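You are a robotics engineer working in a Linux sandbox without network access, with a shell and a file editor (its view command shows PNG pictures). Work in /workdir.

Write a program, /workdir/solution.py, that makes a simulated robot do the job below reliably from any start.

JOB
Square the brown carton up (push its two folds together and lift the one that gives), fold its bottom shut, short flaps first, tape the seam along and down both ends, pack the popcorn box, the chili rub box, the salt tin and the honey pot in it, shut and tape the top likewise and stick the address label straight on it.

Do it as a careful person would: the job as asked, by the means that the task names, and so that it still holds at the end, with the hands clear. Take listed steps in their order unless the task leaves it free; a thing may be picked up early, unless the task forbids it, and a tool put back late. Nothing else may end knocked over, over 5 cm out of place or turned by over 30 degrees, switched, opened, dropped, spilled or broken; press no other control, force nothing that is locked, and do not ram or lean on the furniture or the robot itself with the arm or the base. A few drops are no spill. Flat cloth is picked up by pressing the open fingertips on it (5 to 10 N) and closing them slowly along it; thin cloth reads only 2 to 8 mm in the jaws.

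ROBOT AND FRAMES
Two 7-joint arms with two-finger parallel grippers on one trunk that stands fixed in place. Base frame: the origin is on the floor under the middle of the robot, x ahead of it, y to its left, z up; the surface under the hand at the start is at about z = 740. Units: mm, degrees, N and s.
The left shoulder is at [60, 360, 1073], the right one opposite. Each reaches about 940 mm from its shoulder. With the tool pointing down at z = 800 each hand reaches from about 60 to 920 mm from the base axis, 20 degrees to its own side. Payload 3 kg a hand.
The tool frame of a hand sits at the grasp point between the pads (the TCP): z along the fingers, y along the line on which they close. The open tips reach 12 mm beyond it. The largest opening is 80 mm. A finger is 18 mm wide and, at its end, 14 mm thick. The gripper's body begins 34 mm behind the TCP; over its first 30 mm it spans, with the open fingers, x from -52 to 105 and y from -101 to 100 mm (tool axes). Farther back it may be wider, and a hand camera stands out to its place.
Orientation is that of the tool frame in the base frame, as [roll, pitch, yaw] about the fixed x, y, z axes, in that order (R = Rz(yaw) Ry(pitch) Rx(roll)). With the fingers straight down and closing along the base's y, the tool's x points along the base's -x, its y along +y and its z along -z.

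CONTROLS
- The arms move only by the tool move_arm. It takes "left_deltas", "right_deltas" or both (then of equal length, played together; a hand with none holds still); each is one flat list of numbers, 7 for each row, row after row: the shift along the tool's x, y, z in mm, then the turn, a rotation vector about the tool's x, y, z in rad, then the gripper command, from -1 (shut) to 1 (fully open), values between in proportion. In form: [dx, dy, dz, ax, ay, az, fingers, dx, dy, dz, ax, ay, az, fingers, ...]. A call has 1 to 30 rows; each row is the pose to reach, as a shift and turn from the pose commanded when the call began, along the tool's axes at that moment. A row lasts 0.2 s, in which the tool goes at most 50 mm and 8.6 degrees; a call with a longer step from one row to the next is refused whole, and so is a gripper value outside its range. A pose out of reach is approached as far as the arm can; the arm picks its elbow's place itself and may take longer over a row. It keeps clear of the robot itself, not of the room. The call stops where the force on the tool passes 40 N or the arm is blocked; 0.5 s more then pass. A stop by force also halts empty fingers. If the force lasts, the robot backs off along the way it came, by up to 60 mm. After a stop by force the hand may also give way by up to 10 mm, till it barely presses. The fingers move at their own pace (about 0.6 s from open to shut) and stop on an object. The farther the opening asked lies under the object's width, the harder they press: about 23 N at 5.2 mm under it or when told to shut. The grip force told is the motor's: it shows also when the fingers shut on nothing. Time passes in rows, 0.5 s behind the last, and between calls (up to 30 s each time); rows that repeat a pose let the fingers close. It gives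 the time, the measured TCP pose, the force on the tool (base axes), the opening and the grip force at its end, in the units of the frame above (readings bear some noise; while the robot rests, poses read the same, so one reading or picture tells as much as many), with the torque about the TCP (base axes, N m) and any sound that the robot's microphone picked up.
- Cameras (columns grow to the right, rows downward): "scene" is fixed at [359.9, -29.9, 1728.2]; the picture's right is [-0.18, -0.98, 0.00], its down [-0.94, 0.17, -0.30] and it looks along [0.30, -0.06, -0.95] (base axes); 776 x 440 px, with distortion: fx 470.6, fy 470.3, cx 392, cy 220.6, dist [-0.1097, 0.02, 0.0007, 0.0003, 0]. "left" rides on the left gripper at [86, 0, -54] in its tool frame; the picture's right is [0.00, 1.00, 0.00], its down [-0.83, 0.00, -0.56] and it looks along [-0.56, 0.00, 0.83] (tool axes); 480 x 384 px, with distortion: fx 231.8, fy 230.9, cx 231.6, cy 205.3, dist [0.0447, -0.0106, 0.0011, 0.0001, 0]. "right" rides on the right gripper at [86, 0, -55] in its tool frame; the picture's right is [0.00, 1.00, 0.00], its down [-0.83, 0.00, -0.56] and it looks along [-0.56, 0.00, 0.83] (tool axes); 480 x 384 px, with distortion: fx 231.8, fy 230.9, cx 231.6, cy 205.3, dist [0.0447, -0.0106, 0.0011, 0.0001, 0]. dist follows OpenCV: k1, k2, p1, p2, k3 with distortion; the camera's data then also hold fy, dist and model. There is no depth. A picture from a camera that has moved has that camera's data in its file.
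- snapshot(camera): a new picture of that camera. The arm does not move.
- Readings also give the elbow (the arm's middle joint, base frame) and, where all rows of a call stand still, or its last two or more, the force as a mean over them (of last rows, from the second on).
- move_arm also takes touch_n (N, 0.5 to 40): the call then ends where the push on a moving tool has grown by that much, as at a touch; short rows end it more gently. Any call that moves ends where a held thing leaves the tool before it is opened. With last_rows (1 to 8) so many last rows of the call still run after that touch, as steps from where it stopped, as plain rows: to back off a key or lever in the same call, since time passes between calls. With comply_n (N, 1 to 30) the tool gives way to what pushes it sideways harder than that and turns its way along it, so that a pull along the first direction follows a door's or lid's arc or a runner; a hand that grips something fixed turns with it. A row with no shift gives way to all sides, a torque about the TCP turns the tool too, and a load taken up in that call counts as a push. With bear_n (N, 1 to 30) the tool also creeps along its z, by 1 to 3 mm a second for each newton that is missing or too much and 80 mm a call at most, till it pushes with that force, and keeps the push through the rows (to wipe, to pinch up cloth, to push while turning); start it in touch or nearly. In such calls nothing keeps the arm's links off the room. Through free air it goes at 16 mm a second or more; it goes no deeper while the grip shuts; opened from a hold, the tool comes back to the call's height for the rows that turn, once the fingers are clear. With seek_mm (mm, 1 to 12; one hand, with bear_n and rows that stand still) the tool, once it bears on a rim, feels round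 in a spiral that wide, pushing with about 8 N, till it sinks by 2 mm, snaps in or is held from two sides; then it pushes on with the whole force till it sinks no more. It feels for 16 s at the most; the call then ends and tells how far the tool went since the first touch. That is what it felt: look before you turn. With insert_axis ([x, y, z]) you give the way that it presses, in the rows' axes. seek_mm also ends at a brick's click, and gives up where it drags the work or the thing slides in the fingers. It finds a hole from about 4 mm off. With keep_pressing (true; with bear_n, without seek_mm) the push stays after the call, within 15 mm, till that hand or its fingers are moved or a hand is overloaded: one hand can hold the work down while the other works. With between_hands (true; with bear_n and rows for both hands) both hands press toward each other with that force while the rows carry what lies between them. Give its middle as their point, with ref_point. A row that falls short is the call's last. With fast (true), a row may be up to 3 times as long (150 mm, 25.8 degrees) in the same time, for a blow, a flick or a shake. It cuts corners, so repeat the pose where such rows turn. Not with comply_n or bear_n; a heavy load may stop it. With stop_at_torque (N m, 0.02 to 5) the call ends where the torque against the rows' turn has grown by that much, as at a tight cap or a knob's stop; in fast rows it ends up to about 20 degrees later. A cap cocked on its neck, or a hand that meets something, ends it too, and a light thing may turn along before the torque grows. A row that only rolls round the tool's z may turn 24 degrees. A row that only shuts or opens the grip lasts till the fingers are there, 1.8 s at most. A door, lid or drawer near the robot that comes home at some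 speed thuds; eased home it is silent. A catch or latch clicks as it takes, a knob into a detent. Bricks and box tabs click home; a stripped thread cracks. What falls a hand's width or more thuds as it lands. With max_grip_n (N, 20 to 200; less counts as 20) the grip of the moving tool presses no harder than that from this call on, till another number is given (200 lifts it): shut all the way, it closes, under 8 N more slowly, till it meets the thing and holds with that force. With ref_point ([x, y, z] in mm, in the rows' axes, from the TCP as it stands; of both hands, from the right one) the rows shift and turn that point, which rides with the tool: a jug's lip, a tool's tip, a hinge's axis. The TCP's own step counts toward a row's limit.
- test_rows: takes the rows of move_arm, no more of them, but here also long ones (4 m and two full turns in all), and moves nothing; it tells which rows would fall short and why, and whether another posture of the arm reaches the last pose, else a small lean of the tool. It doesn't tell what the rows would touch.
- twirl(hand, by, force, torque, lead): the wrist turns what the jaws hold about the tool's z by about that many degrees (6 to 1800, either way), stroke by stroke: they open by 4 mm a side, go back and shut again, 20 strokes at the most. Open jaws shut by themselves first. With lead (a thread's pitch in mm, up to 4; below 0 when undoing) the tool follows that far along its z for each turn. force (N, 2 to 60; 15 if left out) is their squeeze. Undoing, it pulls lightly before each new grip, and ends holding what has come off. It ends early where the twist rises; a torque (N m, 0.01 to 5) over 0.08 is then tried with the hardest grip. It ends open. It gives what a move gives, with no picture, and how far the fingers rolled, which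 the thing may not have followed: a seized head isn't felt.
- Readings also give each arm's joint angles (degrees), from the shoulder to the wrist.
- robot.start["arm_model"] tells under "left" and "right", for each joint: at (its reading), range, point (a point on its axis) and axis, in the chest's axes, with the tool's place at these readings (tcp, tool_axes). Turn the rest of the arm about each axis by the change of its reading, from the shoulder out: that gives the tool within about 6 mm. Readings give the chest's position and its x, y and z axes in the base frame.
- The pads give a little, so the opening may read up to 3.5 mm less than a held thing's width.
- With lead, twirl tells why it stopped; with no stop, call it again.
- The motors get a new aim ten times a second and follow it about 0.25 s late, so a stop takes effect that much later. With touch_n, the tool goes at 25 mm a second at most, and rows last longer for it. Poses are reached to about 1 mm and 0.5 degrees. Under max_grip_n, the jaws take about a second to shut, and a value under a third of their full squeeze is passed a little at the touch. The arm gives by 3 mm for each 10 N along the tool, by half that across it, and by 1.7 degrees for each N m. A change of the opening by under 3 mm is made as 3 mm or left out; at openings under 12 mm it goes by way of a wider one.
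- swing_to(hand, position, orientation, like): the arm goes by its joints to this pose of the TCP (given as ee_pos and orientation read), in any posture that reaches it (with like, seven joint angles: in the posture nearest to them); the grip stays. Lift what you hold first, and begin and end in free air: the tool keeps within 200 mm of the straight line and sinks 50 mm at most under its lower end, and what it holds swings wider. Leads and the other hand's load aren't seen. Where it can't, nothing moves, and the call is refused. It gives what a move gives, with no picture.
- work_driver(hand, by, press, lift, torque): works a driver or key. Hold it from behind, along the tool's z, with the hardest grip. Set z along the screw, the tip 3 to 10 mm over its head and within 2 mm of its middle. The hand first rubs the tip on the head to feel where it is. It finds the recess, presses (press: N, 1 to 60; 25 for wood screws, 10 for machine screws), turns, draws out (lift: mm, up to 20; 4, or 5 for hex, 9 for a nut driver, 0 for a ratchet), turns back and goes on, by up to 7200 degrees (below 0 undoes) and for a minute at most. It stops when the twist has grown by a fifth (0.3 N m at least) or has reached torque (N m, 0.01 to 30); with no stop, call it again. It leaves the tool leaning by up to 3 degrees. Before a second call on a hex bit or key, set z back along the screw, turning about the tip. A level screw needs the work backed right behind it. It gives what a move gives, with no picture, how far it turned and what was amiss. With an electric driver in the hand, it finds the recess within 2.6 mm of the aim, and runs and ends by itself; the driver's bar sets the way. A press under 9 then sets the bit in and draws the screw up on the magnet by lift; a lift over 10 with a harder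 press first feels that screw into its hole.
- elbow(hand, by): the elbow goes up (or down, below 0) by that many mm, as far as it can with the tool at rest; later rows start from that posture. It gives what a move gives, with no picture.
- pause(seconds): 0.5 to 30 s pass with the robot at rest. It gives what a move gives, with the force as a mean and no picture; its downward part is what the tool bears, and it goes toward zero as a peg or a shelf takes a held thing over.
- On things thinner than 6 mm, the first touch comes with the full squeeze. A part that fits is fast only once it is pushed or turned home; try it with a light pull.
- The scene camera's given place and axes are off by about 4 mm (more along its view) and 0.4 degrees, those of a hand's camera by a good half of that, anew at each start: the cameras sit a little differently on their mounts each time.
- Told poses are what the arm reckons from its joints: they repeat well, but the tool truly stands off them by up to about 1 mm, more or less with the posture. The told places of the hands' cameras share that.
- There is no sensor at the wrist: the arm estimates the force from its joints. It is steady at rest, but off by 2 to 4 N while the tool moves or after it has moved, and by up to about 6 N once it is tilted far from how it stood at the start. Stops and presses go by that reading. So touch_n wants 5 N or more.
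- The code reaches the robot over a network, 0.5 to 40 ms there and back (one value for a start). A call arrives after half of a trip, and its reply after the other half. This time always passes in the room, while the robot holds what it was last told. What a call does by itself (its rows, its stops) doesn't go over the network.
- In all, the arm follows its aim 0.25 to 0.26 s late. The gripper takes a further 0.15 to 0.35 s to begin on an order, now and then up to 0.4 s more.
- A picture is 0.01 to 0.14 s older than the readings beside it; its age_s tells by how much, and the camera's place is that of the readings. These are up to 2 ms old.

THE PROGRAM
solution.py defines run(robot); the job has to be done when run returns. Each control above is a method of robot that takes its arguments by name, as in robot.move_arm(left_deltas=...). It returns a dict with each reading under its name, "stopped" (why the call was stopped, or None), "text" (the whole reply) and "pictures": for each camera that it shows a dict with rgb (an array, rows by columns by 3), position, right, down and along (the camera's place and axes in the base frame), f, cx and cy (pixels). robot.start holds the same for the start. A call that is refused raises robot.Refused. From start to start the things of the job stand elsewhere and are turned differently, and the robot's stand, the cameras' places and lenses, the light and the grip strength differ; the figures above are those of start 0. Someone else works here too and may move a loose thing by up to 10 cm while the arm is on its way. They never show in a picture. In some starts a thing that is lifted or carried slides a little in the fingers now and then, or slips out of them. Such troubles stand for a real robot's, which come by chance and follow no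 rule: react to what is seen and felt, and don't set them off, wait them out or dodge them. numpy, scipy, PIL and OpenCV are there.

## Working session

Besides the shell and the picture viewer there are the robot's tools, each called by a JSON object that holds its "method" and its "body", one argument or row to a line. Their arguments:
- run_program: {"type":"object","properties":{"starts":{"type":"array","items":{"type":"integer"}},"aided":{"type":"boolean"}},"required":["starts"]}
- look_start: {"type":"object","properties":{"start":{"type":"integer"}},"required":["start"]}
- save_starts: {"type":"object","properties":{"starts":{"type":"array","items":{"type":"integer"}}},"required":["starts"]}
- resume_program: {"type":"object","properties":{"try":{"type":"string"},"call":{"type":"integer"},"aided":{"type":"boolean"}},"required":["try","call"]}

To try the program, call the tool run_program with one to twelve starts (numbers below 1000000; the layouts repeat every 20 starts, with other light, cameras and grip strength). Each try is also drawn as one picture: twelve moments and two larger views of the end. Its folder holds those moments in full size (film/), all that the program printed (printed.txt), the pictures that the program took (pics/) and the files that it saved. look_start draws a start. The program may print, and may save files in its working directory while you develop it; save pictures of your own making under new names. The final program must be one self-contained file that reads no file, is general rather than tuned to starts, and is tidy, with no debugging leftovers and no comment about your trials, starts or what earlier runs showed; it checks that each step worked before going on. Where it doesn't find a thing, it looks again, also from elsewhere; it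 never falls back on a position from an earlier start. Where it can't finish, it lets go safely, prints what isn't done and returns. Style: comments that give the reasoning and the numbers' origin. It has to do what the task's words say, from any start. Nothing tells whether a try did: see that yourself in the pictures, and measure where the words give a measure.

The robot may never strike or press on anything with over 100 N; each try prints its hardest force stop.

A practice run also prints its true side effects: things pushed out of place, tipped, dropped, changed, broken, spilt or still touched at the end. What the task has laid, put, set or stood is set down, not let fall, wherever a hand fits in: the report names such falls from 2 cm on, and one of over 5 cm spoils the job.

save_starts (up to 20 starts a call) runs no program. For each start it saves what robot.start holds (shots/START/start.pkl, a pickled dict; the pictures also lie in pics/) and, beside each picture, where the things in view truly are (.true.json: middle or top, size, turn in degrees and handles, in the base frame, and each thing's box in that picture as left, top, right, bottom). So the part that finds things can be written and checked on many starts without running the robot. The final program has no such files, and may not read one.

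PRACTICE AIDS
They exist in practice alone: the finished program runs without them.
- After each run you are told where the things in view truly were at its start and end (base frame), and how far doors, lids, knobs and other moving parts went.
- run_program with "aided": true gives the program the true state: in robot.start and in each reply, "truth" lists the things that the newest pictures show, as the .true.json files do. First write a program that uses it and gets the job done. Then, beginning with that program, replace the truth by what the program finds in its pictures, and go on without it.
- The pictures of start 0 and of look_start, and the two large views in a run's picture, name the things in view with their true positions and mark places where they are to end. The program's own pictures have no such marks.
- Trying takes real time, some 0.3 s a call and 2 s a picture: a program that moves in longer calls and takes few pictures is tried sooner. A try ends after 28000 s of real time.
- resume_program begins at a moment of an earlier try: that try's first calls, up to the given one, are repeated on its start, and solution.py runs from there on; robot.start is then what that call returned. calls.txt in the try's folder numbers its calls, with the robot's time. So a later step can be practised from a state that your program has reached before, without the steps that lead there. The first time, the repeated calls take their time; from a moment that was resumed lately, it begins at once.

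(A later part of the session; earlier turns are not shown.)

```bash
cd /workdir; ls; cat lib0.py
```

```text
__pycache__
kin.py
lib0.py
mont.py
pics
runs
search.py
sheet.py
shots
solution.py
start0
steps.py
t1.py
t_ik.py
t_ik2.py
t_ik3.py
t_tape.py
tab.py
v
vis0.py
import numpy as np, json, pickle
from scipy.spatial.transform import Rotation as Rot, Slerp
from PIL import Image
def unit(v):
    v=np.asarray(v,float); return v/np.linalg.norm(v)
def frame(z,x=None,y=None):
    z=unit(z)
    if x is not None:
        x=np.asarray(x,float); x=unit(x-z*(x@z)); y=np.cross(z,x)
    else:
        y=np.asarray(y,float); y=unit(y-z*(y@z)); x=np.cross(y,z)
    return np.column_stack([x,y,z])
DOWN=frame([0,0,-1],x=[-1,0,0])
def rz(a): return Rot.from_euler('z',a,degrees=True).as_matrix()
def rax(ax,a): return Rot.from_rotvec(unit(ax)*np.radians(a)).as_matrix()
class Bot:
    def __init__(s,robot):
        s.r=robot; s.last=robot.start; s.cmd={}; s.g={}
        for h in('left','right'):
            s.cmd[h]=s.meas(h); s.g[h]=s.last[h+'_width']/40-1
            s.g[h]=float(np.clip(s.g[h],-1,1))
    def meas(s,h):
        return np.array(s.last[h+'_ee_pos'],float),Rot.from_euler('xyz',s.last[h+'_orientation'],degrees=True).as_matrix()
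    def line(s,a,b,n):
        sl=Slerp([0,1],Rot.from_matrix([a[1],b[1]]))
        return [(a[0]+(b[0]-a[0])*t,sl(t).as_matrix()) for t in np.linspace(0,1,n+1)[1:]]
    def steps(s,a,b,v,w):
        return max(1,int(np.ceil(max(np.linalg.norm(b[0]-a[0])/v,np.degrees(Rot.from_matrix(a[1].T@b[1]).magnitude())/w))))
    def play(s,paths,grip=None,**kw):
        n=max(len(p) for p in paths.values())
        import kin
        Q={h:np.array(s.last[h+'_joint angles']) for h in('left','right')}; w=(999,0,0,0)
        for k in list(range(0,n,2))+[n-1]:
            for h,P in paths.items(): Q[h],_=kin.ik(h,*P[min(k,len(P)-1)],Q[h],it=4)
            w=min(w,kin.clear(Q['left'],Q['right'])+(k,))
        if w[0]<20: print(f'CLEAR {w[0]:.0f} L{w[1]} R{w[2]} row {w[3]}/{n}')
        for k in range(0,n,30):
            args={}
            for h,P in paths.items():
                P=P+[P[-1]]*(n-len(P)); p0,R0=s.cmd[h]; rows=[]
                if grip and h in grip: s.g[h]=grip[h]
                for p,R in P[k:k+30]:
                    rows+=list(R0.T@(p-p0))+list(Rot.from_matrix(R0.T@R).as_rotvec())+[s.g[h]]
                args[h+'_deltas']=[float(x) for x in rows]; s.cmd[h]=P[k:k+30][-1]
            s.last=s.r.move_arm(**args,**kw)
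            short=[l for l in s.last['text'].split('\n') if 'out of reach' in l]
            if short and not s.last['stopped']: s.last['stopped']=short[0]
            if s.last['stopped']:
                print('STOP',s.last['stopped'][:150])
                for h in paths: s.cmd[h]=s.meas(h)
                break
        return s.last
    def go(s,left=None,right=None,v=45,w=8,grip=None,**kw):
        T={h:(np.array(t[0],float),t[1]) for h,t in(('left',left),('right',right)) if t is not None}
        n=max(s.steps(s.cmd[h],t,v,w) for h,t in T.items())
        return s.play({h:s.line(s.cmd[h],t,n) for h,t in T.items()},grip,**kw)
    def snap(s,cam,name=None):
        r=s.r.snapshot(camera=cam); p=r['pictures'][cam]
        if name:
            Image.fromarray(p['rgb']).save(name+'.png'); pickle.dump((p,r.get('truth')),open(name+'.pkl','wb'))
        return r
    def lookpose(s,eye,at,up):
        """tool pose that puts the camera at eye looking at at; picture's down ~ up arg"""
        al=unit(np.array(at,float)-eye); dn=np.array(up,float); dn=unit(dn-al*(dn@al)); rt=np.cross(dn,al)
        Ct=np.column_stack([[0,1,0],[-0.8269,0,-0.5624],[-0.5624,0,0.8269]])
        R=np.column_stack([rt,dn,al])@Ct.T
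        R=Rot.from_matrix(R).as_matrix()
        return np.array(eye,float)-R@np.array([86,0,-55.]),R
def _grip(s,h,g,n=4,**kw):
    return s.play({h:[s.cmd[h]]*n},{h:g},**kw)
Bot.grip=_grip
def st(r,h): return f"{h[0]} p={r[h+'_ee_pos']} o={r[h+'_orientation']} F={r[h+'_force']} T={r[h+'_ft_torque']} w={r[h+'_width']}"
def tr(r,keys=None):
    out=[]
    for t in r.get('truth') or []:
        n=t['name'].replace('brown carton','C')
        if keys and not any(k in n for k in keys): continue
        out.append(f"{n}:{t['now']:.1f}" if 'now' in t else f"{n}@{t.get('centre',t.get('top'))} y{t.get('yaw')} t{t.get('tilt')}")
    return '; '.join(out)
Z=np.array([0,0,1.])
def cs(a): return np.cos(np.radians(a))
def sn(a): return np.sin(np.radians(a))
def hd(a): return np.array([cs(a),sn(a),0.])
def at(point,R,feat): return np.asarray(point,float)-R@np.asarray(feat,float),R
def rep(b,tag,keys=('left wall',),name=None,cam='scene'):
    r=b.snap(cam,name); T={t['name']:t for t in r['truth']}; b.T=T
    c=T.get('brown carton',{}); i=T.get('brown carton inside',{})
    print(tag,'L',b.last['left_force'],'R',b.last['right_force'],c.get('centre'),c.get('yaw'),c.get('tilt'),tr(r,keys) if keys else "")
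    return T
def _via(s,keys,n=3,grip=None,**kw):
    """keys: dict hand-> list of poses; equal length"""
    P={h:[] for h in keys}; cur={h:s.cmd[h] for h in keys}
    for i in range(len(next(iter(keys.values())))):
        m=max([n]+[s.steps(cur[h],keys[h][i],45,8) for h in keys])
        for h in keys: P[h]+=s.line(cur[h],keys[h][i],m); cur[h]=keys[h][i]
    return s.play(P,grip,**kw)
Bot.via=_via
def squeeze_pose(c,n_out,half,m,lean=40):
    """hand on wall at c+n_out*half; m = in-wall direction the tool points along"""
    R=frame(cs(lean)*m-sn(lean)*n_out,x=n_out); return at(c+n_out*half,R,[-9,0,12])
def ang(T): return {k.replace('brown carton ','').replace(' flap','').replace('bottom','b').replace('top','t'):round(v['now']) for k,v in T.items() if 'now' in v}
def q(b): return 'qL',[round(x) for x in b.last['left_joint angles']],'qR',[round(x) for x in b.last['right_joint angles']]
def theta(T):
    for k in('left wall','right wall'):
        if 'brown carton '+k in T: return T['brown carton '+k]['now']
    return 180-T['brown carton back wall']['now']
X=np.array([1.,0,0]);Y=np.array([0,1.,0])
def box(T):
    """centre, yaw of u, from any visible walls (standing carton)"""
    if 'brown carton' in T:
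        f=T['brown carton']; yaw=f['yaw']; th=theta(T); c=np.array(f['centre'])
        w=[T[k] for k in('brown carton left wall','brown carton right wall','brown carton back wall') if k in T][0]
        s=np.sign(np.cross(hd(yaw),np.array(w['centre'])-c)[2]); return c+77*hd(yaw+s*th),yaw
    W=[np.array(T['brown carton '+k]['centre']) for k in('left wall','right wall') if 'brown carton '+k in T]
    d=W[1]-W[0]; return (W[0]+W[1])/2,np.degrees(np.arctan2(d[1],d[0]))
ROLLER=np.array([-180.5,-32.5,0])
def gun(P,d,psi):
    Xg=-cs(psi)*Z-sn(psi)*d; Yg=-cs(psi)*d+sn(psi)*Z
    R=np.column_stack([-Xg,Yg,np.cross(-Xg,Yg)]); return at(P,R,ROLLER)
def flip_poses(c,n,half,cams,lean,turn,sgn=1,zc=0):
    """hands on the walls c+-n*half; cams[h]=+1: camera down at start"""
    out={}; Q=rax(n,sgn*turn)
    for h,s in(('left',1),('right',-1)):
        o=s*n; R=frame(-o*sn(lean)-Z*cs(lean),x=cams[h]*(o*cs(lean)-Z*sn(lean))); e=-9*cams[h]*np.sign(cs(lean)+1e-9)
        out[h]=at(c+o*half+Q@(Z*(zc+9*np.sign(cs(lean)+1e-9))),Q@R,[e,0,12])
    return out
```

```bash
cd /workdir; cat steps.py; cat kin.py; cat vis0.py; ls runs | tail -20
```

```text
from lib0 import *
def park(b):
    b.go(left=([550,250,1100],DOWN),right=([610,-577,900],DOWN)); b.go(right=([610,-577,769],DOWN),v=25); b.grip("right",-1,6); b.go(right=([610,-577,780],DOWN),v=25); b.go(right=([590,-720,780],DOWN),v=25); b.go(right=([590,-720,769],DOWN),v=10); b.grip("right",1,5); b.go(right=([590,-720,900],DOWN))
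def drag(b,A1,yaw1):
    T=rep(b,'start'); c=np.array(T['brown carton']['centre']); yaw=T['brown carton']['yaw']; c[2]=740
    R=rz(yaw+90)@DOWN; p=c+hd(yaw)*75
    b.go(right=(p+Z*60,R),grip={'right':1})
    b.go(right=(p+Z*20,R),v=8)
    p=A1+hd(yaw1)*185; R=rz(yaw1+90)@DOWN
    b.go(right=(p+Z*20,R),v=6,w=1.5); b.go(right=(p+Z*120,R))
def square(b):
    T=rep(b,'dragged'); c=np.array(T['brown carton']['centre']); yaw=T['brown carton']['yaw']; c[2]=740
    u=hd(yaw); A=c-110*u
    def L(du,lean=0,h=0,th=10):
        du+=min(0,70*cs(th)/sn(th)-26.5)
        R=frame(sn(lean)*u-cs(lean)*Z,x=-u); return at(A+u*(du-1)+Z*(1.5+18*sn(lean)+h),R,[-9,0,12])
    def R1(th,du,h=0):
        return at(A+u*(221+150*cs(th)+du)+Z*(2+150*(sn(th)-sn(2))+h),frame(-Z,x=-u),[9,0,12])
    def R2(th,du,lean=12,h=0):
        R=frame(-sn(lean)*u-cs(lean)*Z,y=-u)
        top=7+150*sn(th); low=top-80*sn(lean)
        return at(A+u*(221+150*cs(th)+du+min(10,max(0,-(top-low)*cs(th)/sn(th))))+Z*(low+h),R,[0,-40,12])
    b.go(left=L(-15,h=120),right=R1(2,15,120),grip={'left':0.25,'right':0.25})
    b.go(left=L(-15),right=R1(2,15),v=25)
    F=lambda: (np.array(b.last['right_force'])-b.last['left_force'])@u/2
    f0=F(); e0=2
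    for i in range(12):
        e0+=2; b.go(left=L(e0),right=R1(2,-e0),v=5); print(e0,round(F()-f0,1),end='; ')
        if F()-f0>25: break
    ths=[5,10,20,30,40,47]; e=np.array([15,14,9,5,3,2])*e0/15
    b.via({'left':[L(x) for x in e],'right':[R1(t,-x,-3) for t,x in zip(ths,e)]}); rep(b,'open')
    b.via({'left':[L(0)]*4,'right':[R1(30,0),R1(15,4),R1(10,20),R1(10,20,70)]},2); rep(b,'rel')
    b.go(left=L(0,15),right=R2(12,15,h=50),grip={'right':1}); b.go(right=R2(12,15),v=15)
    ts=np.linspace(12,92,22)
    b.via({'left':[L(2,15,0,t) for t in ts],'right':[R2(t,-2,12,1) for t in ts]},1)
    b.go(right=R2(92,-2,12,-8),v=2); rep(b,'press')
    b.go(left=L(-15,15,10,92),v=8); b.go(left=L(-60,15,120,92)); b.go(left=L(-200,15,250,92))
    b.via({'right':[R2(t,-2,12,-8) for t in np.linspace(92,130,14)]},1); rep(b,'max')
    b.via({'right':[R2(t,0,12,h) for t,h in((125,-6),(115,-6),(105,-4),(95,0),(85,6),(75,15))]},2); b.go(right=R2(75,30,12,80)); rep(b,'rel',name='rel')
def stand(b,goal,a=65):
    T=rep(b,'lying'); yaw=T['brown carton']['yaw']; u=hd(yaw); t=hd(yaw+90); th=theta(T)
    s=u*cs(th)+Z*sn(th); c=np.array(T['brown carton']['centre'])+75*s
    edge=c+110*u-125*t
    R0=frame(sn(a)*t-cs(a)*s,x=-t-s); g=edge+t*16
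    b.go(right=(g-R0[:,2]*70+Z*40,R0),grip={'right':0}); b.go(right=(g-R0[:,2]*45,R0)); b.go(right=(g,R0),v=12); print(q(b))
    b.grip('right',-1,6); rep(b,'pinched',name='p0'); print(st(b.last,'right'))
    Rend=frame(Z,y=-u); Rs=frame(-t,y=-u)
    ks=[]
    for k in np.linspace(0,1,16)[1:]:
        Q=rax(-u,90*k); Rc=Q@rax(t,0)
        low=75*sn(th)*cs(90*k)+3*cs(90*k)+129*sn(90*k)
        ck=c+(np.array([620,-280,0])-c)*k; ck[2]=740+low+1
        ks.append((ck+Q@(g-c),Q@R0))
    b.via({'right':ks[:8]},1); rep(b,'45',('wall','right b'),name='p1')
    b.via({'right':ks[8:]},1); T=rep(b,'90',name='p2'); print(ang(T),q(b))
    c1=ck; p1,R1=ks[-1]; ks=[]
    for k in np.linspace(0,1,21)[1:]:
        Q=rz((-180-yaw)*k); ks.append((c1+(goal-c1)*[k,k,0]+Q@(p1-c1),Q@R1))
    b.via({'right':ks},1); T=rep(b,'yawed',name='p3'); print(ang(T),q(b))
import numpy as np, pickle
from scipy.spatial.transform import Rotation as Rot
M=pickle.load(open('/workdir/shots/14/start.pkl','rb'))['arm_model']; CH=np.array([0,0,1073.])
for m in M.values():
    for k in('axis','point','at','range','tcp','tool_axes'): m[k]=np.array(m[k],float)
    m['axis']/=np.linalg.norm(m['axis'],axis=1)[:,None]
    m['K']=np.array([[[0,-a[2],a[1]],[a[2],0,-a[0]],[-a[1],a[0],0]] for a in m['axis']]); m['K2']=m['K']@m['K']
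I3=np.eye(3)
def fk(h,q,full=False):
    m=M[h]; R=I3; t=np.zeros(3); pts=[]; ax=[]
    a=np.radians(q-m['at']); Rs=I3+np.sin(a)[:,None,None]*m['K']+(1-np.cos(a))[:,None,None]*m['K2']
    for i in range(7):
        p=m['point'][i]; w=R@p+t; pts.append(w); ax.append(R@m['axis'][i])
        R=R@Rs[i]; t=w-R@p
    P=R@m['tcp']+t+CH; Q=R@m['tool_axes'].T
    return (P,Q,np.array(pts)+CH,np.array(ax)) if full else (P,Q)
def rv(R):
    v=np.array([R[2,1]-R[1,2],R[0,2]-R[2,0],R[1,0]-R[0,1]])/2; s=np.linalg.norm(v); c=(np.trace(R)-1)/2
    return v*(np.arctan2(s,c)/s) if s>1e-9 else v
def ik(h,p,R,q0=None,it=60,k=0.15):
    m=M[h]; lo,hi=m['range'].T; q=np.array(m['at'] if q0 is None else q0,float); mid=(lo+hi)/2; half=(hi-lo)/2
    for i in range(it):
        P,Q,pts,ax=fk(h,q,True); e=np.r_[p-P,200*rv(R@Q.T)]; n=np.linalg.norm(e)
        J=np.vstack([np.cross(ax,P-pts).T,200*ax.T]); Ji=J.T@np.linalg.inv(J@J.T+100*np.eye(6))
        g=-k*((q-mid)/half)**5 if i<it-6 else np.zeros(7)
        dq=Ji@(e*min(1,80/(n+1e-9)))+(np.eye(7)-Ji@J)@g
        q=np.clip(q+np.degrees(dq),lo,hi)
    return q,n
def margin(h,q):
    lo,hi=M[h]['range'].T; return np.minimum(q-lo,hi-q).min()
def _hand():
    S=[]
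    for y in(-78,-52,-26,0,26,52,78):
        for z in(-60,-84): S.append([0,y,z,31])
    for y in(-47,47): S+= [[0,y,2,12],[0,y,-18,15]]
    S+=[[-38,0,-58,18],[-38,0,-76,18],[92,0,-67,24],[66,0,-80,12],[45,0,-95,14]]
    S+=[[0,0,z,r] for z,r in((-125,48),(-160,50),(-200,50),(-245,50))]
    return np.array(S,float)
HAND=_hand()
def spheres(h,q):
    P,Q,pts,ax=fk(h,q,True); S=[np.c_[P+HAND[:,:3]@Q.T,HAND[:,3]]]
    sh,el=pts[1],pts[3]
    a5=ax[4]; n=np.cross(ax[4],ax[5]); t=((pts[5]-pts[4])@np.cross(ax[5],n))/(a5@np.cross(ax[5],n)); wr=pts[4]+t*a5
    for a,b,r in((sh,el,70),(el,wr,62)):
        S.append(np.c_[np.linspace(a,b,9),np.full(9,r)])
    S.append(np.c_[[wr+ax[5]*60,wr-ax[5]*60,wr+ax[5]*60+(el-wr)*.25,wr-ax[5]*60+(el-wr)*.25],np.full(4,45)])
    return np.vstack(S)
def clear(ql,qr):
    A,B=spheres('left',ql),spheres('right',qr); D=np.linalg.norm(A[:,None,:3]-B[None,:,:3],axis=2)-A[:,None,3]-B[None,:,3]
    i,j=np.unravel_index(D.argmin(),D.shape); return D[i,j],i,j
from scipy.spatial.transform import Slerp
def sim(h,poses,q,step=30):
    q=np.array(q,float); a=fk(h,q); out=[]
    for b in poses:
        n=int(max(1,np.linalg.norm(b[0]-a[0])/step,np.degrees(np.linalg.norm(rv(b[1]@a[1].T)))/6)); sl=Slerp([0,1],Rot.from_matrix([a[1],b[1]])); w=999; E=0; q4=999
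        for t in np.linspace(0,1,n+1)[1:]:
            q,e=ik(h,a[0]+(b[0]-a[0])*t,sl(t).as_matrix(),q,it=8); w=min(w,margin(h,q)); E=max(E,e); q4=min(q4,q[3])
        out.append(f'm{w:.0f} e{E:.0f} q4>{q4:.0f} {np.round(q).astype(int).tolist()}'); a=b
    return out
import numpy as np, cv2, pickle, json
from PIL import Image
def project(p,P):
    P=np.asarray(P,float); d=P-np.asarray(p['position']); z=d@np.asarray(p['along']); x=d@np.asarray(p['right'])/z; y=d@np.asarray(p['down'])/z
    k1,k2,p1,p2,k3=p['dist']; r=x*x+y*y; k=1+r*(k1+r*(k2+r*k3))
    u=x*k+2*p1*x*y+p2*(r+2*x*x); v=y*k+p1*(r+2*y*y)+2*p2*x*y
    out=np.stack([p['f']*u+p['cx'],p['fy']*v+p['cy']],-1); out[(z<=0)|(r>2.5)]=-1000
    return out
def ray(p,uv):
    K=np.array([[p['f'],0,p['cx']],[0,p['fy'],p['cy']],[0,0,1]])
    q=cv2.undistortPoints(np.asarray(uv,float).reshape(-1,1,2),K,np.asarray(p['dist'],float)).reshape(-1,2)
    return q[:,:1]*p['right']+q[:,1:]*p['down']+p['along']
def ortho(p,o,a,b,na,nb,s=1.0,grid=0):
    """image col along a, row along b, origin o at top-left, s mm per px"""
    i,j=np.meshgrid(np.arange(int(na/s)),np.arange(int(nb/s)))
    P=np.asarray(o,float)+i[...,None]*s*np.asarray(a,float)+j[...,None]*s*np.asarray(b,float)
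    uv=project(p,P).astype(np.float32)
    im=cv2.remap(p['rgb'],uv[...,0],uv[...,1],cv2.INTER_CUBIC)
    if grid:
        for g in range(0,int(na),grid):
            for h in range(0,int(nb),grid):
                cv2.circle(im,(int(g/s),int(h/s)),1,(0,255,255),-1)
    return im
def loadpic(png):
    p=json.load(open(png[:-4]+'.json')); p={k:(np.array(v) if isinstance(v,list) else v) for k,v in p.items()}; p['rgb']=np.array(Image.open(png).convert('RGB')); return p
026_start14
027_start14
028_start14
029_start14
030_start14
031_start14
032_start14
033_start14
034_start14
035_start14
036_start14
037_start14
038_start14
039_start14
040_start14
041_start14
042_start14
043_start14
044_start14
045_start14
```

```bash
cd /workdir; for r in 034 035 036 037 038 040 041 045; do echo "=== $r"; cat runs/${r}_start14/solution.py; done; cat solution.py
```

```text
=== 034
import sys; sys.path.insert(0,'/workdir')
from steps import *
def run(robot):
    b=Bot(robot)
    T=rep(b,'s'); c,yaw=box(T); c[2]=918; u=hd(yaw)
    def P(xi,ze,lean=35):
        out={}
        for h,s in(('left',-1),('right',1)):
            R=frame(-s*u*sn(lean)-cs(lean)*Z,x=-X); k=np.sign(R[:,1]@(-s*u))
            out[h]=at(c+s*u*(109-xi)+Z*ze,R,[0,k*40,12])
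        return out
    def A():
        T={t['name']:t for t in b.snap('scene')['truth']}; a=ang(T); return a.get('left b'),a.get('right b')
    b.go(**P(32,45,30),v=25,grip={'left':1,'right':1})
    for a,dw in(((32,0,30),15),((29,-12,28),0),((29,-12,28),15),((24,-24,25),0),((24,-24,25),5),((24,-24,25),15),((18,-28,18),0),((18,-28,18),5)):
        b.go(**P(32,0,30),v=15); b.go(**P(*a),v=8,w=4); m=A()
        if dw: robot.pause(seconds=dw)
        b.go(**P(32,0,30),v=8);b.go(**P(32,45,30),v=15); print(a,dw,m,'->',A())
=== 035
import sys; sys.path.insert(0,'/workdir')
from steps import *
def run(robot):
    b=Bot(robot)
    T=rep(b,'s'); c,yaw=box(T); c[2]=922; u=hd(yaw); n=hd(yaw-90)
    b.go(**{h:(b.cmd[h][0]+Z*90,b.cmd[h][1]) for h in b.cmd})
    b.go(left=([500,150,1100],DOWN))
    R=frame(-Z,x=-u); p=c+n*77+Z*60
    b.go(right=(p+Z*90,R),grip={'right':0}); b.go(right=(p,R),v=15); b.grip('right',-1,5); print(q(b))
    goal=np.array([620,-190,922.]); ks=[]
    for k in np.linspace(0,1,16)[1:]:
        Q=rz(-yaw*k); ks.append((c+(goal-c)*k+Q@(p-c),Q@R))
    b.via({'right':ks},1); b.grip('right',0,3); p,R=b.cmd['right']; b.go(right=(p+Z*60,R)); T=rep(b,'yawed'); print(ang(T),box(T))
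    c,yaw=box(T); c[2]=922; u=hd(yaw); n=hd(yaw+90)
    def P(xi,ze,lean=40):
        return {h:at(c+s*n*(77-xi)+Z*ze,frame(-s*n*sn(lean)-cs(lean)*Z,x=s*n),[-9,0,12]) for h,s in(('left',1),('right',-1))}
    b.go(**P(-50,120),grip={'left':1,'right':1}); b.go(**P(-20,55),v=25); print(q(b))
    for xi,ze in((10,55),(28,47),(42,35),(50,24),(52,17),(52,12),(52,9)):
        b.go(**P(xi,ze),v=5); T=rep(b,f'{xi},{ze}',(),name=f'f{ze}'); print('   ',ang(T))
    robot.pause(seconds=8)
    b.go(**P(30,40),v=8); b.go(**P(-60,110),v=20); T=rep(b,'rel',name='rel'); print(ang(T))
=== 036
import sys; sys.path.insert(0,'/workdir')
from steps import *
def run(robot):
    b=Bot(robot)
    T=rep(b,'s'); c,yaw=box(T); c[2]=924; d=-hd(yaw)
    p,R=b.cmd['right']; b.go(right=(p+[0,-100,60],R)); b.go(right=([600,-720,900],DOWN),left=(b.cmd['left'][0]+Z*60,b.cmd['left'][1]),grip={'right':0.1})
    b.go(right=([600,-720,769],DOWN),v=20); b.grip('right',-1,5); print(st(b.last,'right'),b.last['right_finger_force'])
    b.go(right=([600,-720,1000],DOWN),v=30); print(st(b.last,'right'))
    def L(s,h,lean=20): return at(c+d*s+Z*h,frame(-Z*cs(lean)-d*sn(lean),x=d),[9,0,12])
    b.go(left=L(85,110),grip={'left':1}); b.go(left=L(85,45),v=20)
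    for h in(20,8,4,2,0,-2,-4):
        b.go(left=L(85,h),v=5); T=rep(b,f'h{h}',('front b','back b')); 
    print(q(b))
    G=lambda s,z,psi: gun(c+d*s+Z*z,d,psi)
    p,R=G(-150,60,-10)
    b.go(right=(p+[0,-300,0],R)); print(q(b),st(b.last,'right')); b.go(right=(p,R)); print(q(b),st(b.last,'right')); b.snap('left','l0'); b.snap('right','r0')
    b.go(right=G(-140,-55,-10),v=20); print(q(b),st(b.last,'right')); b.snap('scene','s0')
=== 037
import sys; sys.path.insert(0,'/workdir')
from steps import *
def run(robot):
    b=Bot(robot); b.last=robot.pause(seconds=0.5); b.g={'left':1,'right':-1}
    c=np.array([619.5,-191,924.]); d=-X
    def L(s,h,lean=20): return at(c+d*s+Z*h,frame(-Z*cs(lean)-d*sn(lean),x=d),[9,0,12])
    for h in(-8,-10,-12):
        b.go(left=L(85,h),v=5); T=rep(b,f'h{h}',('front b','back b')); 
    G=lambda s,z,psi: gun(c+d*s+Z*z,d,psi)
    b.via({'right':[(np.array([520,-560,1100.]),DOWN),(np.array([520,-450,1150.]),G(0,0,0)[1]),G(-100,100,-10),G(-145,40,-10)]}); print(q(b),st(b.last,'right')); b.snap('left','l0'); b.snap('right','r0')
    b.go(right=G(-135,-55,-10),v=20); b.snap('scene','s0')
    def pr(t): print(t,'R',b.last['right_force'],b.last['right_ft_torque'],b.last['right_width'],'L',b.last['left_force'])
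    for s in(-130,-128,-126,-124,-122,-120,-118):
        b.go(right=G(s,-55,-10),v=2); pr(s)
    rep(b,'touch',('left wall',),name='s1')
    for z in(-45,-30,-15,-5):
        b.go(right=G(-119,z,-10),v=3); pr(z)
    b.go(right=G(-122,5,-10),v=3); pr('c'); b.go(right=G(-122,30,-10),v=3); pr('up'); b.snap('left','l1'); rep(b,'up',('left wall',),name='s2')
=== 038
import sys; sys.path.insert(0,'/workdir')
from steps import *
def run(robot):
    b=Bot(robot); b.last=robot.pause(seconds=0.5); b.g={'left':1,'right':-1}
    c=np.array([619.5,-191,924.]); d=-X; n=Y
    def L(s,h,lean=20): return at(c+d*s+Z*h,frame(-Z*cs(lean)-d*sn(lean),x=d),[9,0,12])
    def L2(h,lean=30,y=60): return at(c+n*y+Z*h,frame(-Z*cs(lean)-n*sn(lean),x=n),[9,0,12])
    b.cmd['left']=L(85,-12)
    G=lambda s,z,psi: gun(c+d*s+Z*z,d,psi)
    def pr(t): print(t,'R',b.last['right_force'],b.last['right_ft_torque'],b.last['right_width'],'L',b.last['left_force'])
    b.go(right=G(-112,20,-5),v=4); pr('a')
    for z in(14,11,8): b.go(right=G(-104,z,0),v=3); pr(z)
    b.snap('left','l0')
    for s in(-60,-20,20): b.go(right=G(s,8,0),v=6); pr(s)
    rep(b,'mid',('front b','back b'),name='s0'); b.snap('left','l1')
    b.go(left=L(85,20),v=4); pr('lift'); rep(b,'lift',('front b','back b'));  b.snap('left','l2')
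    b.go(left=L(150,100)); p,R=L2(80); b.go(left=(p+n*60+d*60,R)); b.go(left=L2(25)); b.go(left=L2(-8),v=5); pr('L2'); print(q(b));  b.snap('left','l3')
    for s,psi in((60,10),(108,30)): b.go(right=G(s,8,psi),v=6,w=2); pr(s)
    for s,z,psi in((118,6,42),(123,-3,55),(121,-25,66),(121,-55,68)): b.go(right=G(s,z,psi),v=4,w=2); pr((s,z))
    rep(b,'end',('front b','back b'),name='s1'); print(q(b))
=== 040
import sys; sys.path.insert(0,'/workdir')
from steps import *
def run(robot):
    b=Bot(robot); b.last=robot.pause(seconds=0.5); b.g={'left':1,'right':-1}
    c=np.array([619.5,-191,924.]); d=-X; n=Y
    G=lambda s,z,psi: gun(c+d*s+Z*z,d,psi)
    def pr(t): print(t,'R',b.last['right_force'],b.last['right_ft_torque'],b.last['right_width'],'L',b.last['left_force'][0])
    b.via({'right':[G(*a) for a in((80,10,10),(100,11,10),(112,12,15),(122,12,15),(132,6,30),(134,-5,55),(128,-10,62))]},3)
    for a in((122,-10,62),(120,-10,62),(118,-10,62),(118,-35,62),(118,-58,62),(119,-58,50),(120,-58,42),(121,-58,36),(123,-58,30),(123,-63,30),(140,-63,30),(180,-40,30)): b.go(right=G(*a),v=4,w=3); pr(a)
    rep(b,'end',('front b','back b'),name='s1'); print(q(b))
    b.go(right=G(200,60,30)); p,R=b.cmd['left']; b.go(left=(p+Z*100,R)); b.go(left=b.lookpose(np.array([400,-30,930.]),[480,-190,890],[-1,0,-1])); b.snap('left','l0');b.snap('scene','s2')
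=== 041
import sys; sys.path.insert(0,'/workdir')
from steps import *
def run(robot):
    b=Bot(robot); b.last=robot.pause(seconds=0.5); b.g={'left':1,'right':-1}
    c=np.array([619.5,-191,924.]); d=-X; n=Y
    G=lambda s,z,psi: gun(c+d*s+Z*z,d,psi)
    def L(s,h,lean=20): return at(c+d*s+Z*h,frame(-Z*cs(lean)-d*sn(lean),x=d),[9,0,12])
    b.go(right=G(170,60,10)); b.snap('left','l0'); b.go(right=(np.array([520,-500,1150.]),G(0,0,0)[1])); p,R=b.cmd['left']; b.go(left=(p+Z*100,R)); b.go(left=L(150,100)); b.go(left=L(150,30)); b.snap('left','l1');b.snap('scene','s2')
    b.go(left=L(150,120)); b.go(right=([520,-560,1100],DOWN)); b.go(right=([600,-720,800],DOWN)); b.go(right=([600,-720,769],DOWN),v=8); b.grip('right',1,4); b.go(right=([620,-700,900],DOWN));b.snap('right','r0')
    b.go(right=([620,-450,1050],DOWN)); R=frame(-Z*cs(10)+Y*sn(10),x=X-Y); b.go(right=([740,-260,980],R)); b.snap('right','r1'); print(q(b)); rep(b,'e')
=== 045
import sys; sys.path.insert(0,'/workdir')
from steps import *
def run(robot):
    b=Bot(robot); b.last=robot.pause(seconds=0.5); b.g={'left':1,'right':1}
    T=rep(b,'s'); c,yaw=box(T); n=hd(yaw+90); cams={'left':1,'right':1}
    P=lambda c,half,l,t=0: flip_poses(c,n,half,cams,l,t,1,-25)
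    b.go(**P(c,95,75),v=30,grip=b.g); print(q(b))
    F=lambda:(np.array(b.last['left_force'])-b.last['right_force'])@n/2
    b.go(**P(c,85,75),v=5); f0=F()
    for half in(79,77,75,73,71):
        b.go(**P(c,half,75),v=2); print(half,round(F()-f0,1),end='; ')
        if F()-f0>13: break
    H=lambda l: half
    g=np.array([620,-340,869.])
    def run(keys,tag):
        K=[P(c_,H(l),l,t) for c_,l,t in keys]; b.via({h:[k[h] for k in K] for h in cams},1); rep(b,tag+f' F={F()-f0:.1f}',(),name=tag)
    run([(c+(g-c)*k+Z*90*min(1,2*k),75+15*max(0,2*k-1),0) for k in np.linspace(0,1,11)[1:]],'up')
    run([(g+Z*90,90,t) for t in np.linspace(0,90,14)[1:]],'t90')
    run([(g+Z*90,90,t) for t in np.linspace(90,180,14)[1:]],'t180')
    run([(g+Z*(90-70*k),90+15*k,180) for k in np.linspace(0,1,6)[1:]],'lean')
    run([(g+Z*z,105,180) for z in np.linspace(20,-66,6)[1:]],'low')
    for z in(-72,-76): run([(g+Z*z,105,180)],f'z{z}')
    b.go(**P(g-Z*76,100,105,180),v=4); T=rep(b,'rel',name='rel'); print(ang(T),q(b))
import sys; sys.path.insert(0,'/workdir')
from steps import *
def run(robot):
    b=Bot(robot); b.last=robot.pause(seconds=0.5); b.g={'left':1,'right':1}
    T=rep(b,'s'); c,yaw=box(T); n=hd(yaw+90); cams={'left':1,'right':1}
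    P=lambda c,half,l,t=0: flip_poses(c,n,half,cams,l,t,1,-25)
    b.go(**P(c,95,75),v=30,grip=b.g); print(q(b))
    F=lambda:(np.array(b.last['left_force'])-b.last['right_force'])@n/2
    b.go(**P(c,85,75),v=5); f0=F()
    for half in(79,77,75,73,71):
        b.go(**P(c,half,75),v=2); print(half,round(F()-f0,1),end='; ')
        if F()-f0>13: break
    H=lambda l: half
    g=np.array([620,-340,869.])
    def run(keys,tag):
        K=[P(c_,H(l),l,t) for c_,l,t in keys]; b.via({h:[k[h] for k in K] for h in cams},1); rep(b,tag+f' F={F()-f0:.1f}',(),name=tag)
    run([(c+(g-c)*k+Z*90*min(1,2*k),75+15*max(0,2*k-1),0) for k in np.linspace(0,1,11)[1:]],'up')
    run([(g+Z*90,90,t) for t in np.linspace(0,90,14)[1:]],'t90')
    run([(g+Z*90,90,t) for t in np.linspace(90,180,14)[1:]],'t180')
    run([(g+Z*(90-70*k),90+15*k,180) for k in np.linspace(0,1,6)[1:]],'lean')
    run([(g+Z*z,105,180) for z in np.linspace(20,-66,6)[1:]],'low')
    for z in(-72,-76): run([(g+Z*z,105,180)],f'z{z}')
    b.go(**P(g-Z*76,100,105,180),v=4); T=rep(b,'rel',name='rel'); print(ang(T),q(b))
```

View /workdir/start0/pics/000_scene.png

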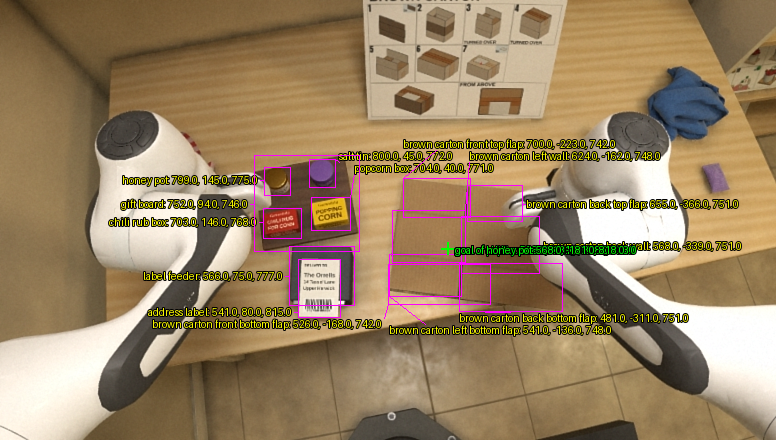

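```bash
cd /workdir; ls runs/045_start14 runs/045_start14/pics runs/045_start14/film; tail -5 runs/045_start14/calls.txt; cat runs/045_start14/printed.txt | tail -20; python3 -c "
import json,glob
for t in json.load(open(glob.glob('shots/14/pics/*scene.true.json')[0])): print(t)
" | cut -c1-330
```

```text
runs/045_start14:
calls.txt
film
film.png
lean.pkl
lean.png
low.pkl
low.png
pics
printed.txt
rel.pkl
rel.png
solution.py
t180.pkl
t180.png
t90.pkl
t90.png
up.pkl
up.png
z-72.pkl
z-72.png
z-76.pkl
z-76.png

runs/045_start14/film:
00_384s.png
01_406s.png
02_428s.png
03_438s.png
04_448s.png
05_452s.png
06_457s.png
07_459s.png
08_460s.png
09_460s.png
10_463s.png
11_463s.png

runs/045_start14/pics:
380_scene.json
380_scene.png
389_scene.json
389_scene.png
391_scene.json
391_scene.png
393_scene.json
393_scene.png
395_scene.json
395_scene.png
397_scene.json
397_scene.png
399_scene.json
399_scene.png
401_scene.json
401_scene.png
403_scene.json
403_scene.png
342 459.6 s snapshot
343 460.5 s move_arm
344 460.5 s snapshot
345 462.9 s move_arm
346 463.0 s snapshot
s L [2.5, -3.6, -0.9] R [-0.6, 2.6, -2.6] [626.0, -336.0, 869.0] 1.0 90 C left wall:88.9
('qL', [4, 59, 39, 90, 84, 36, -143], 'qR', [-74, 74, 63, 108, 8, 60, -116])
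79 0.9; 77 3.6; 75 6.6; 73 9.9; 71 13.4; up F=14.1 L [1.9, 11.3, -1.7] R [3.9, -14.2, -2.4] [621.0, -417.0, 958.0] 1.0 90 
t90 F=13.0 L [0.4, 10.4, -2.0] R [0.4, -12.9, -1.8] [623.0, -417.0, 960.0] 140.0 90 
t180 F=15.1 L [-0.8, 12.0, -1.7] R [3.4, -15.4, -1.9] [625.0, -418.0, 958.0] -180.0 90 
lean F=13.2 L [-0.9, 9.9, -2.2] R [3.3, -13.7, -1.2] [624.0, -418.0, 888.0] -180.0 90 
low F=13.4 L [-0.5, 9.5, -1.8] R [4.2, -14.4, -0.9] [625.0, -418.0, 803.0] -180.0 90 
z-72 F=12.7 L [0.0, 9.9, -2.3] R [3.1, -12.7, -1.7] [624.0, -418.0, 796.0] -180.0 90 
z-76 F=12.9 L [-1.6, 10.3, 3.2] R [3.7, -12.6, 6.1] [624.0, -418.0, 795.0] -180.0 90 
rel L [2.5, -3.2, -1.2] R [-0.8, 2.3, -2.4] [624.0, -417.0, 795.0] -179.0 90 C left wall:88.9
{'back wall': 91, 'front t': 0, 'back t': 0, 'front b': 90, 'back b': 90, 'right b': 90, 'left b': 90, 'right wall': 89, 'left wall': 89, 'right t': 0} ('qL', [14, 69, 39, 76, 81, 32, 40], 'qR', [-56, 57, 34, 96, 35, 79, 43])
time_s
things
```

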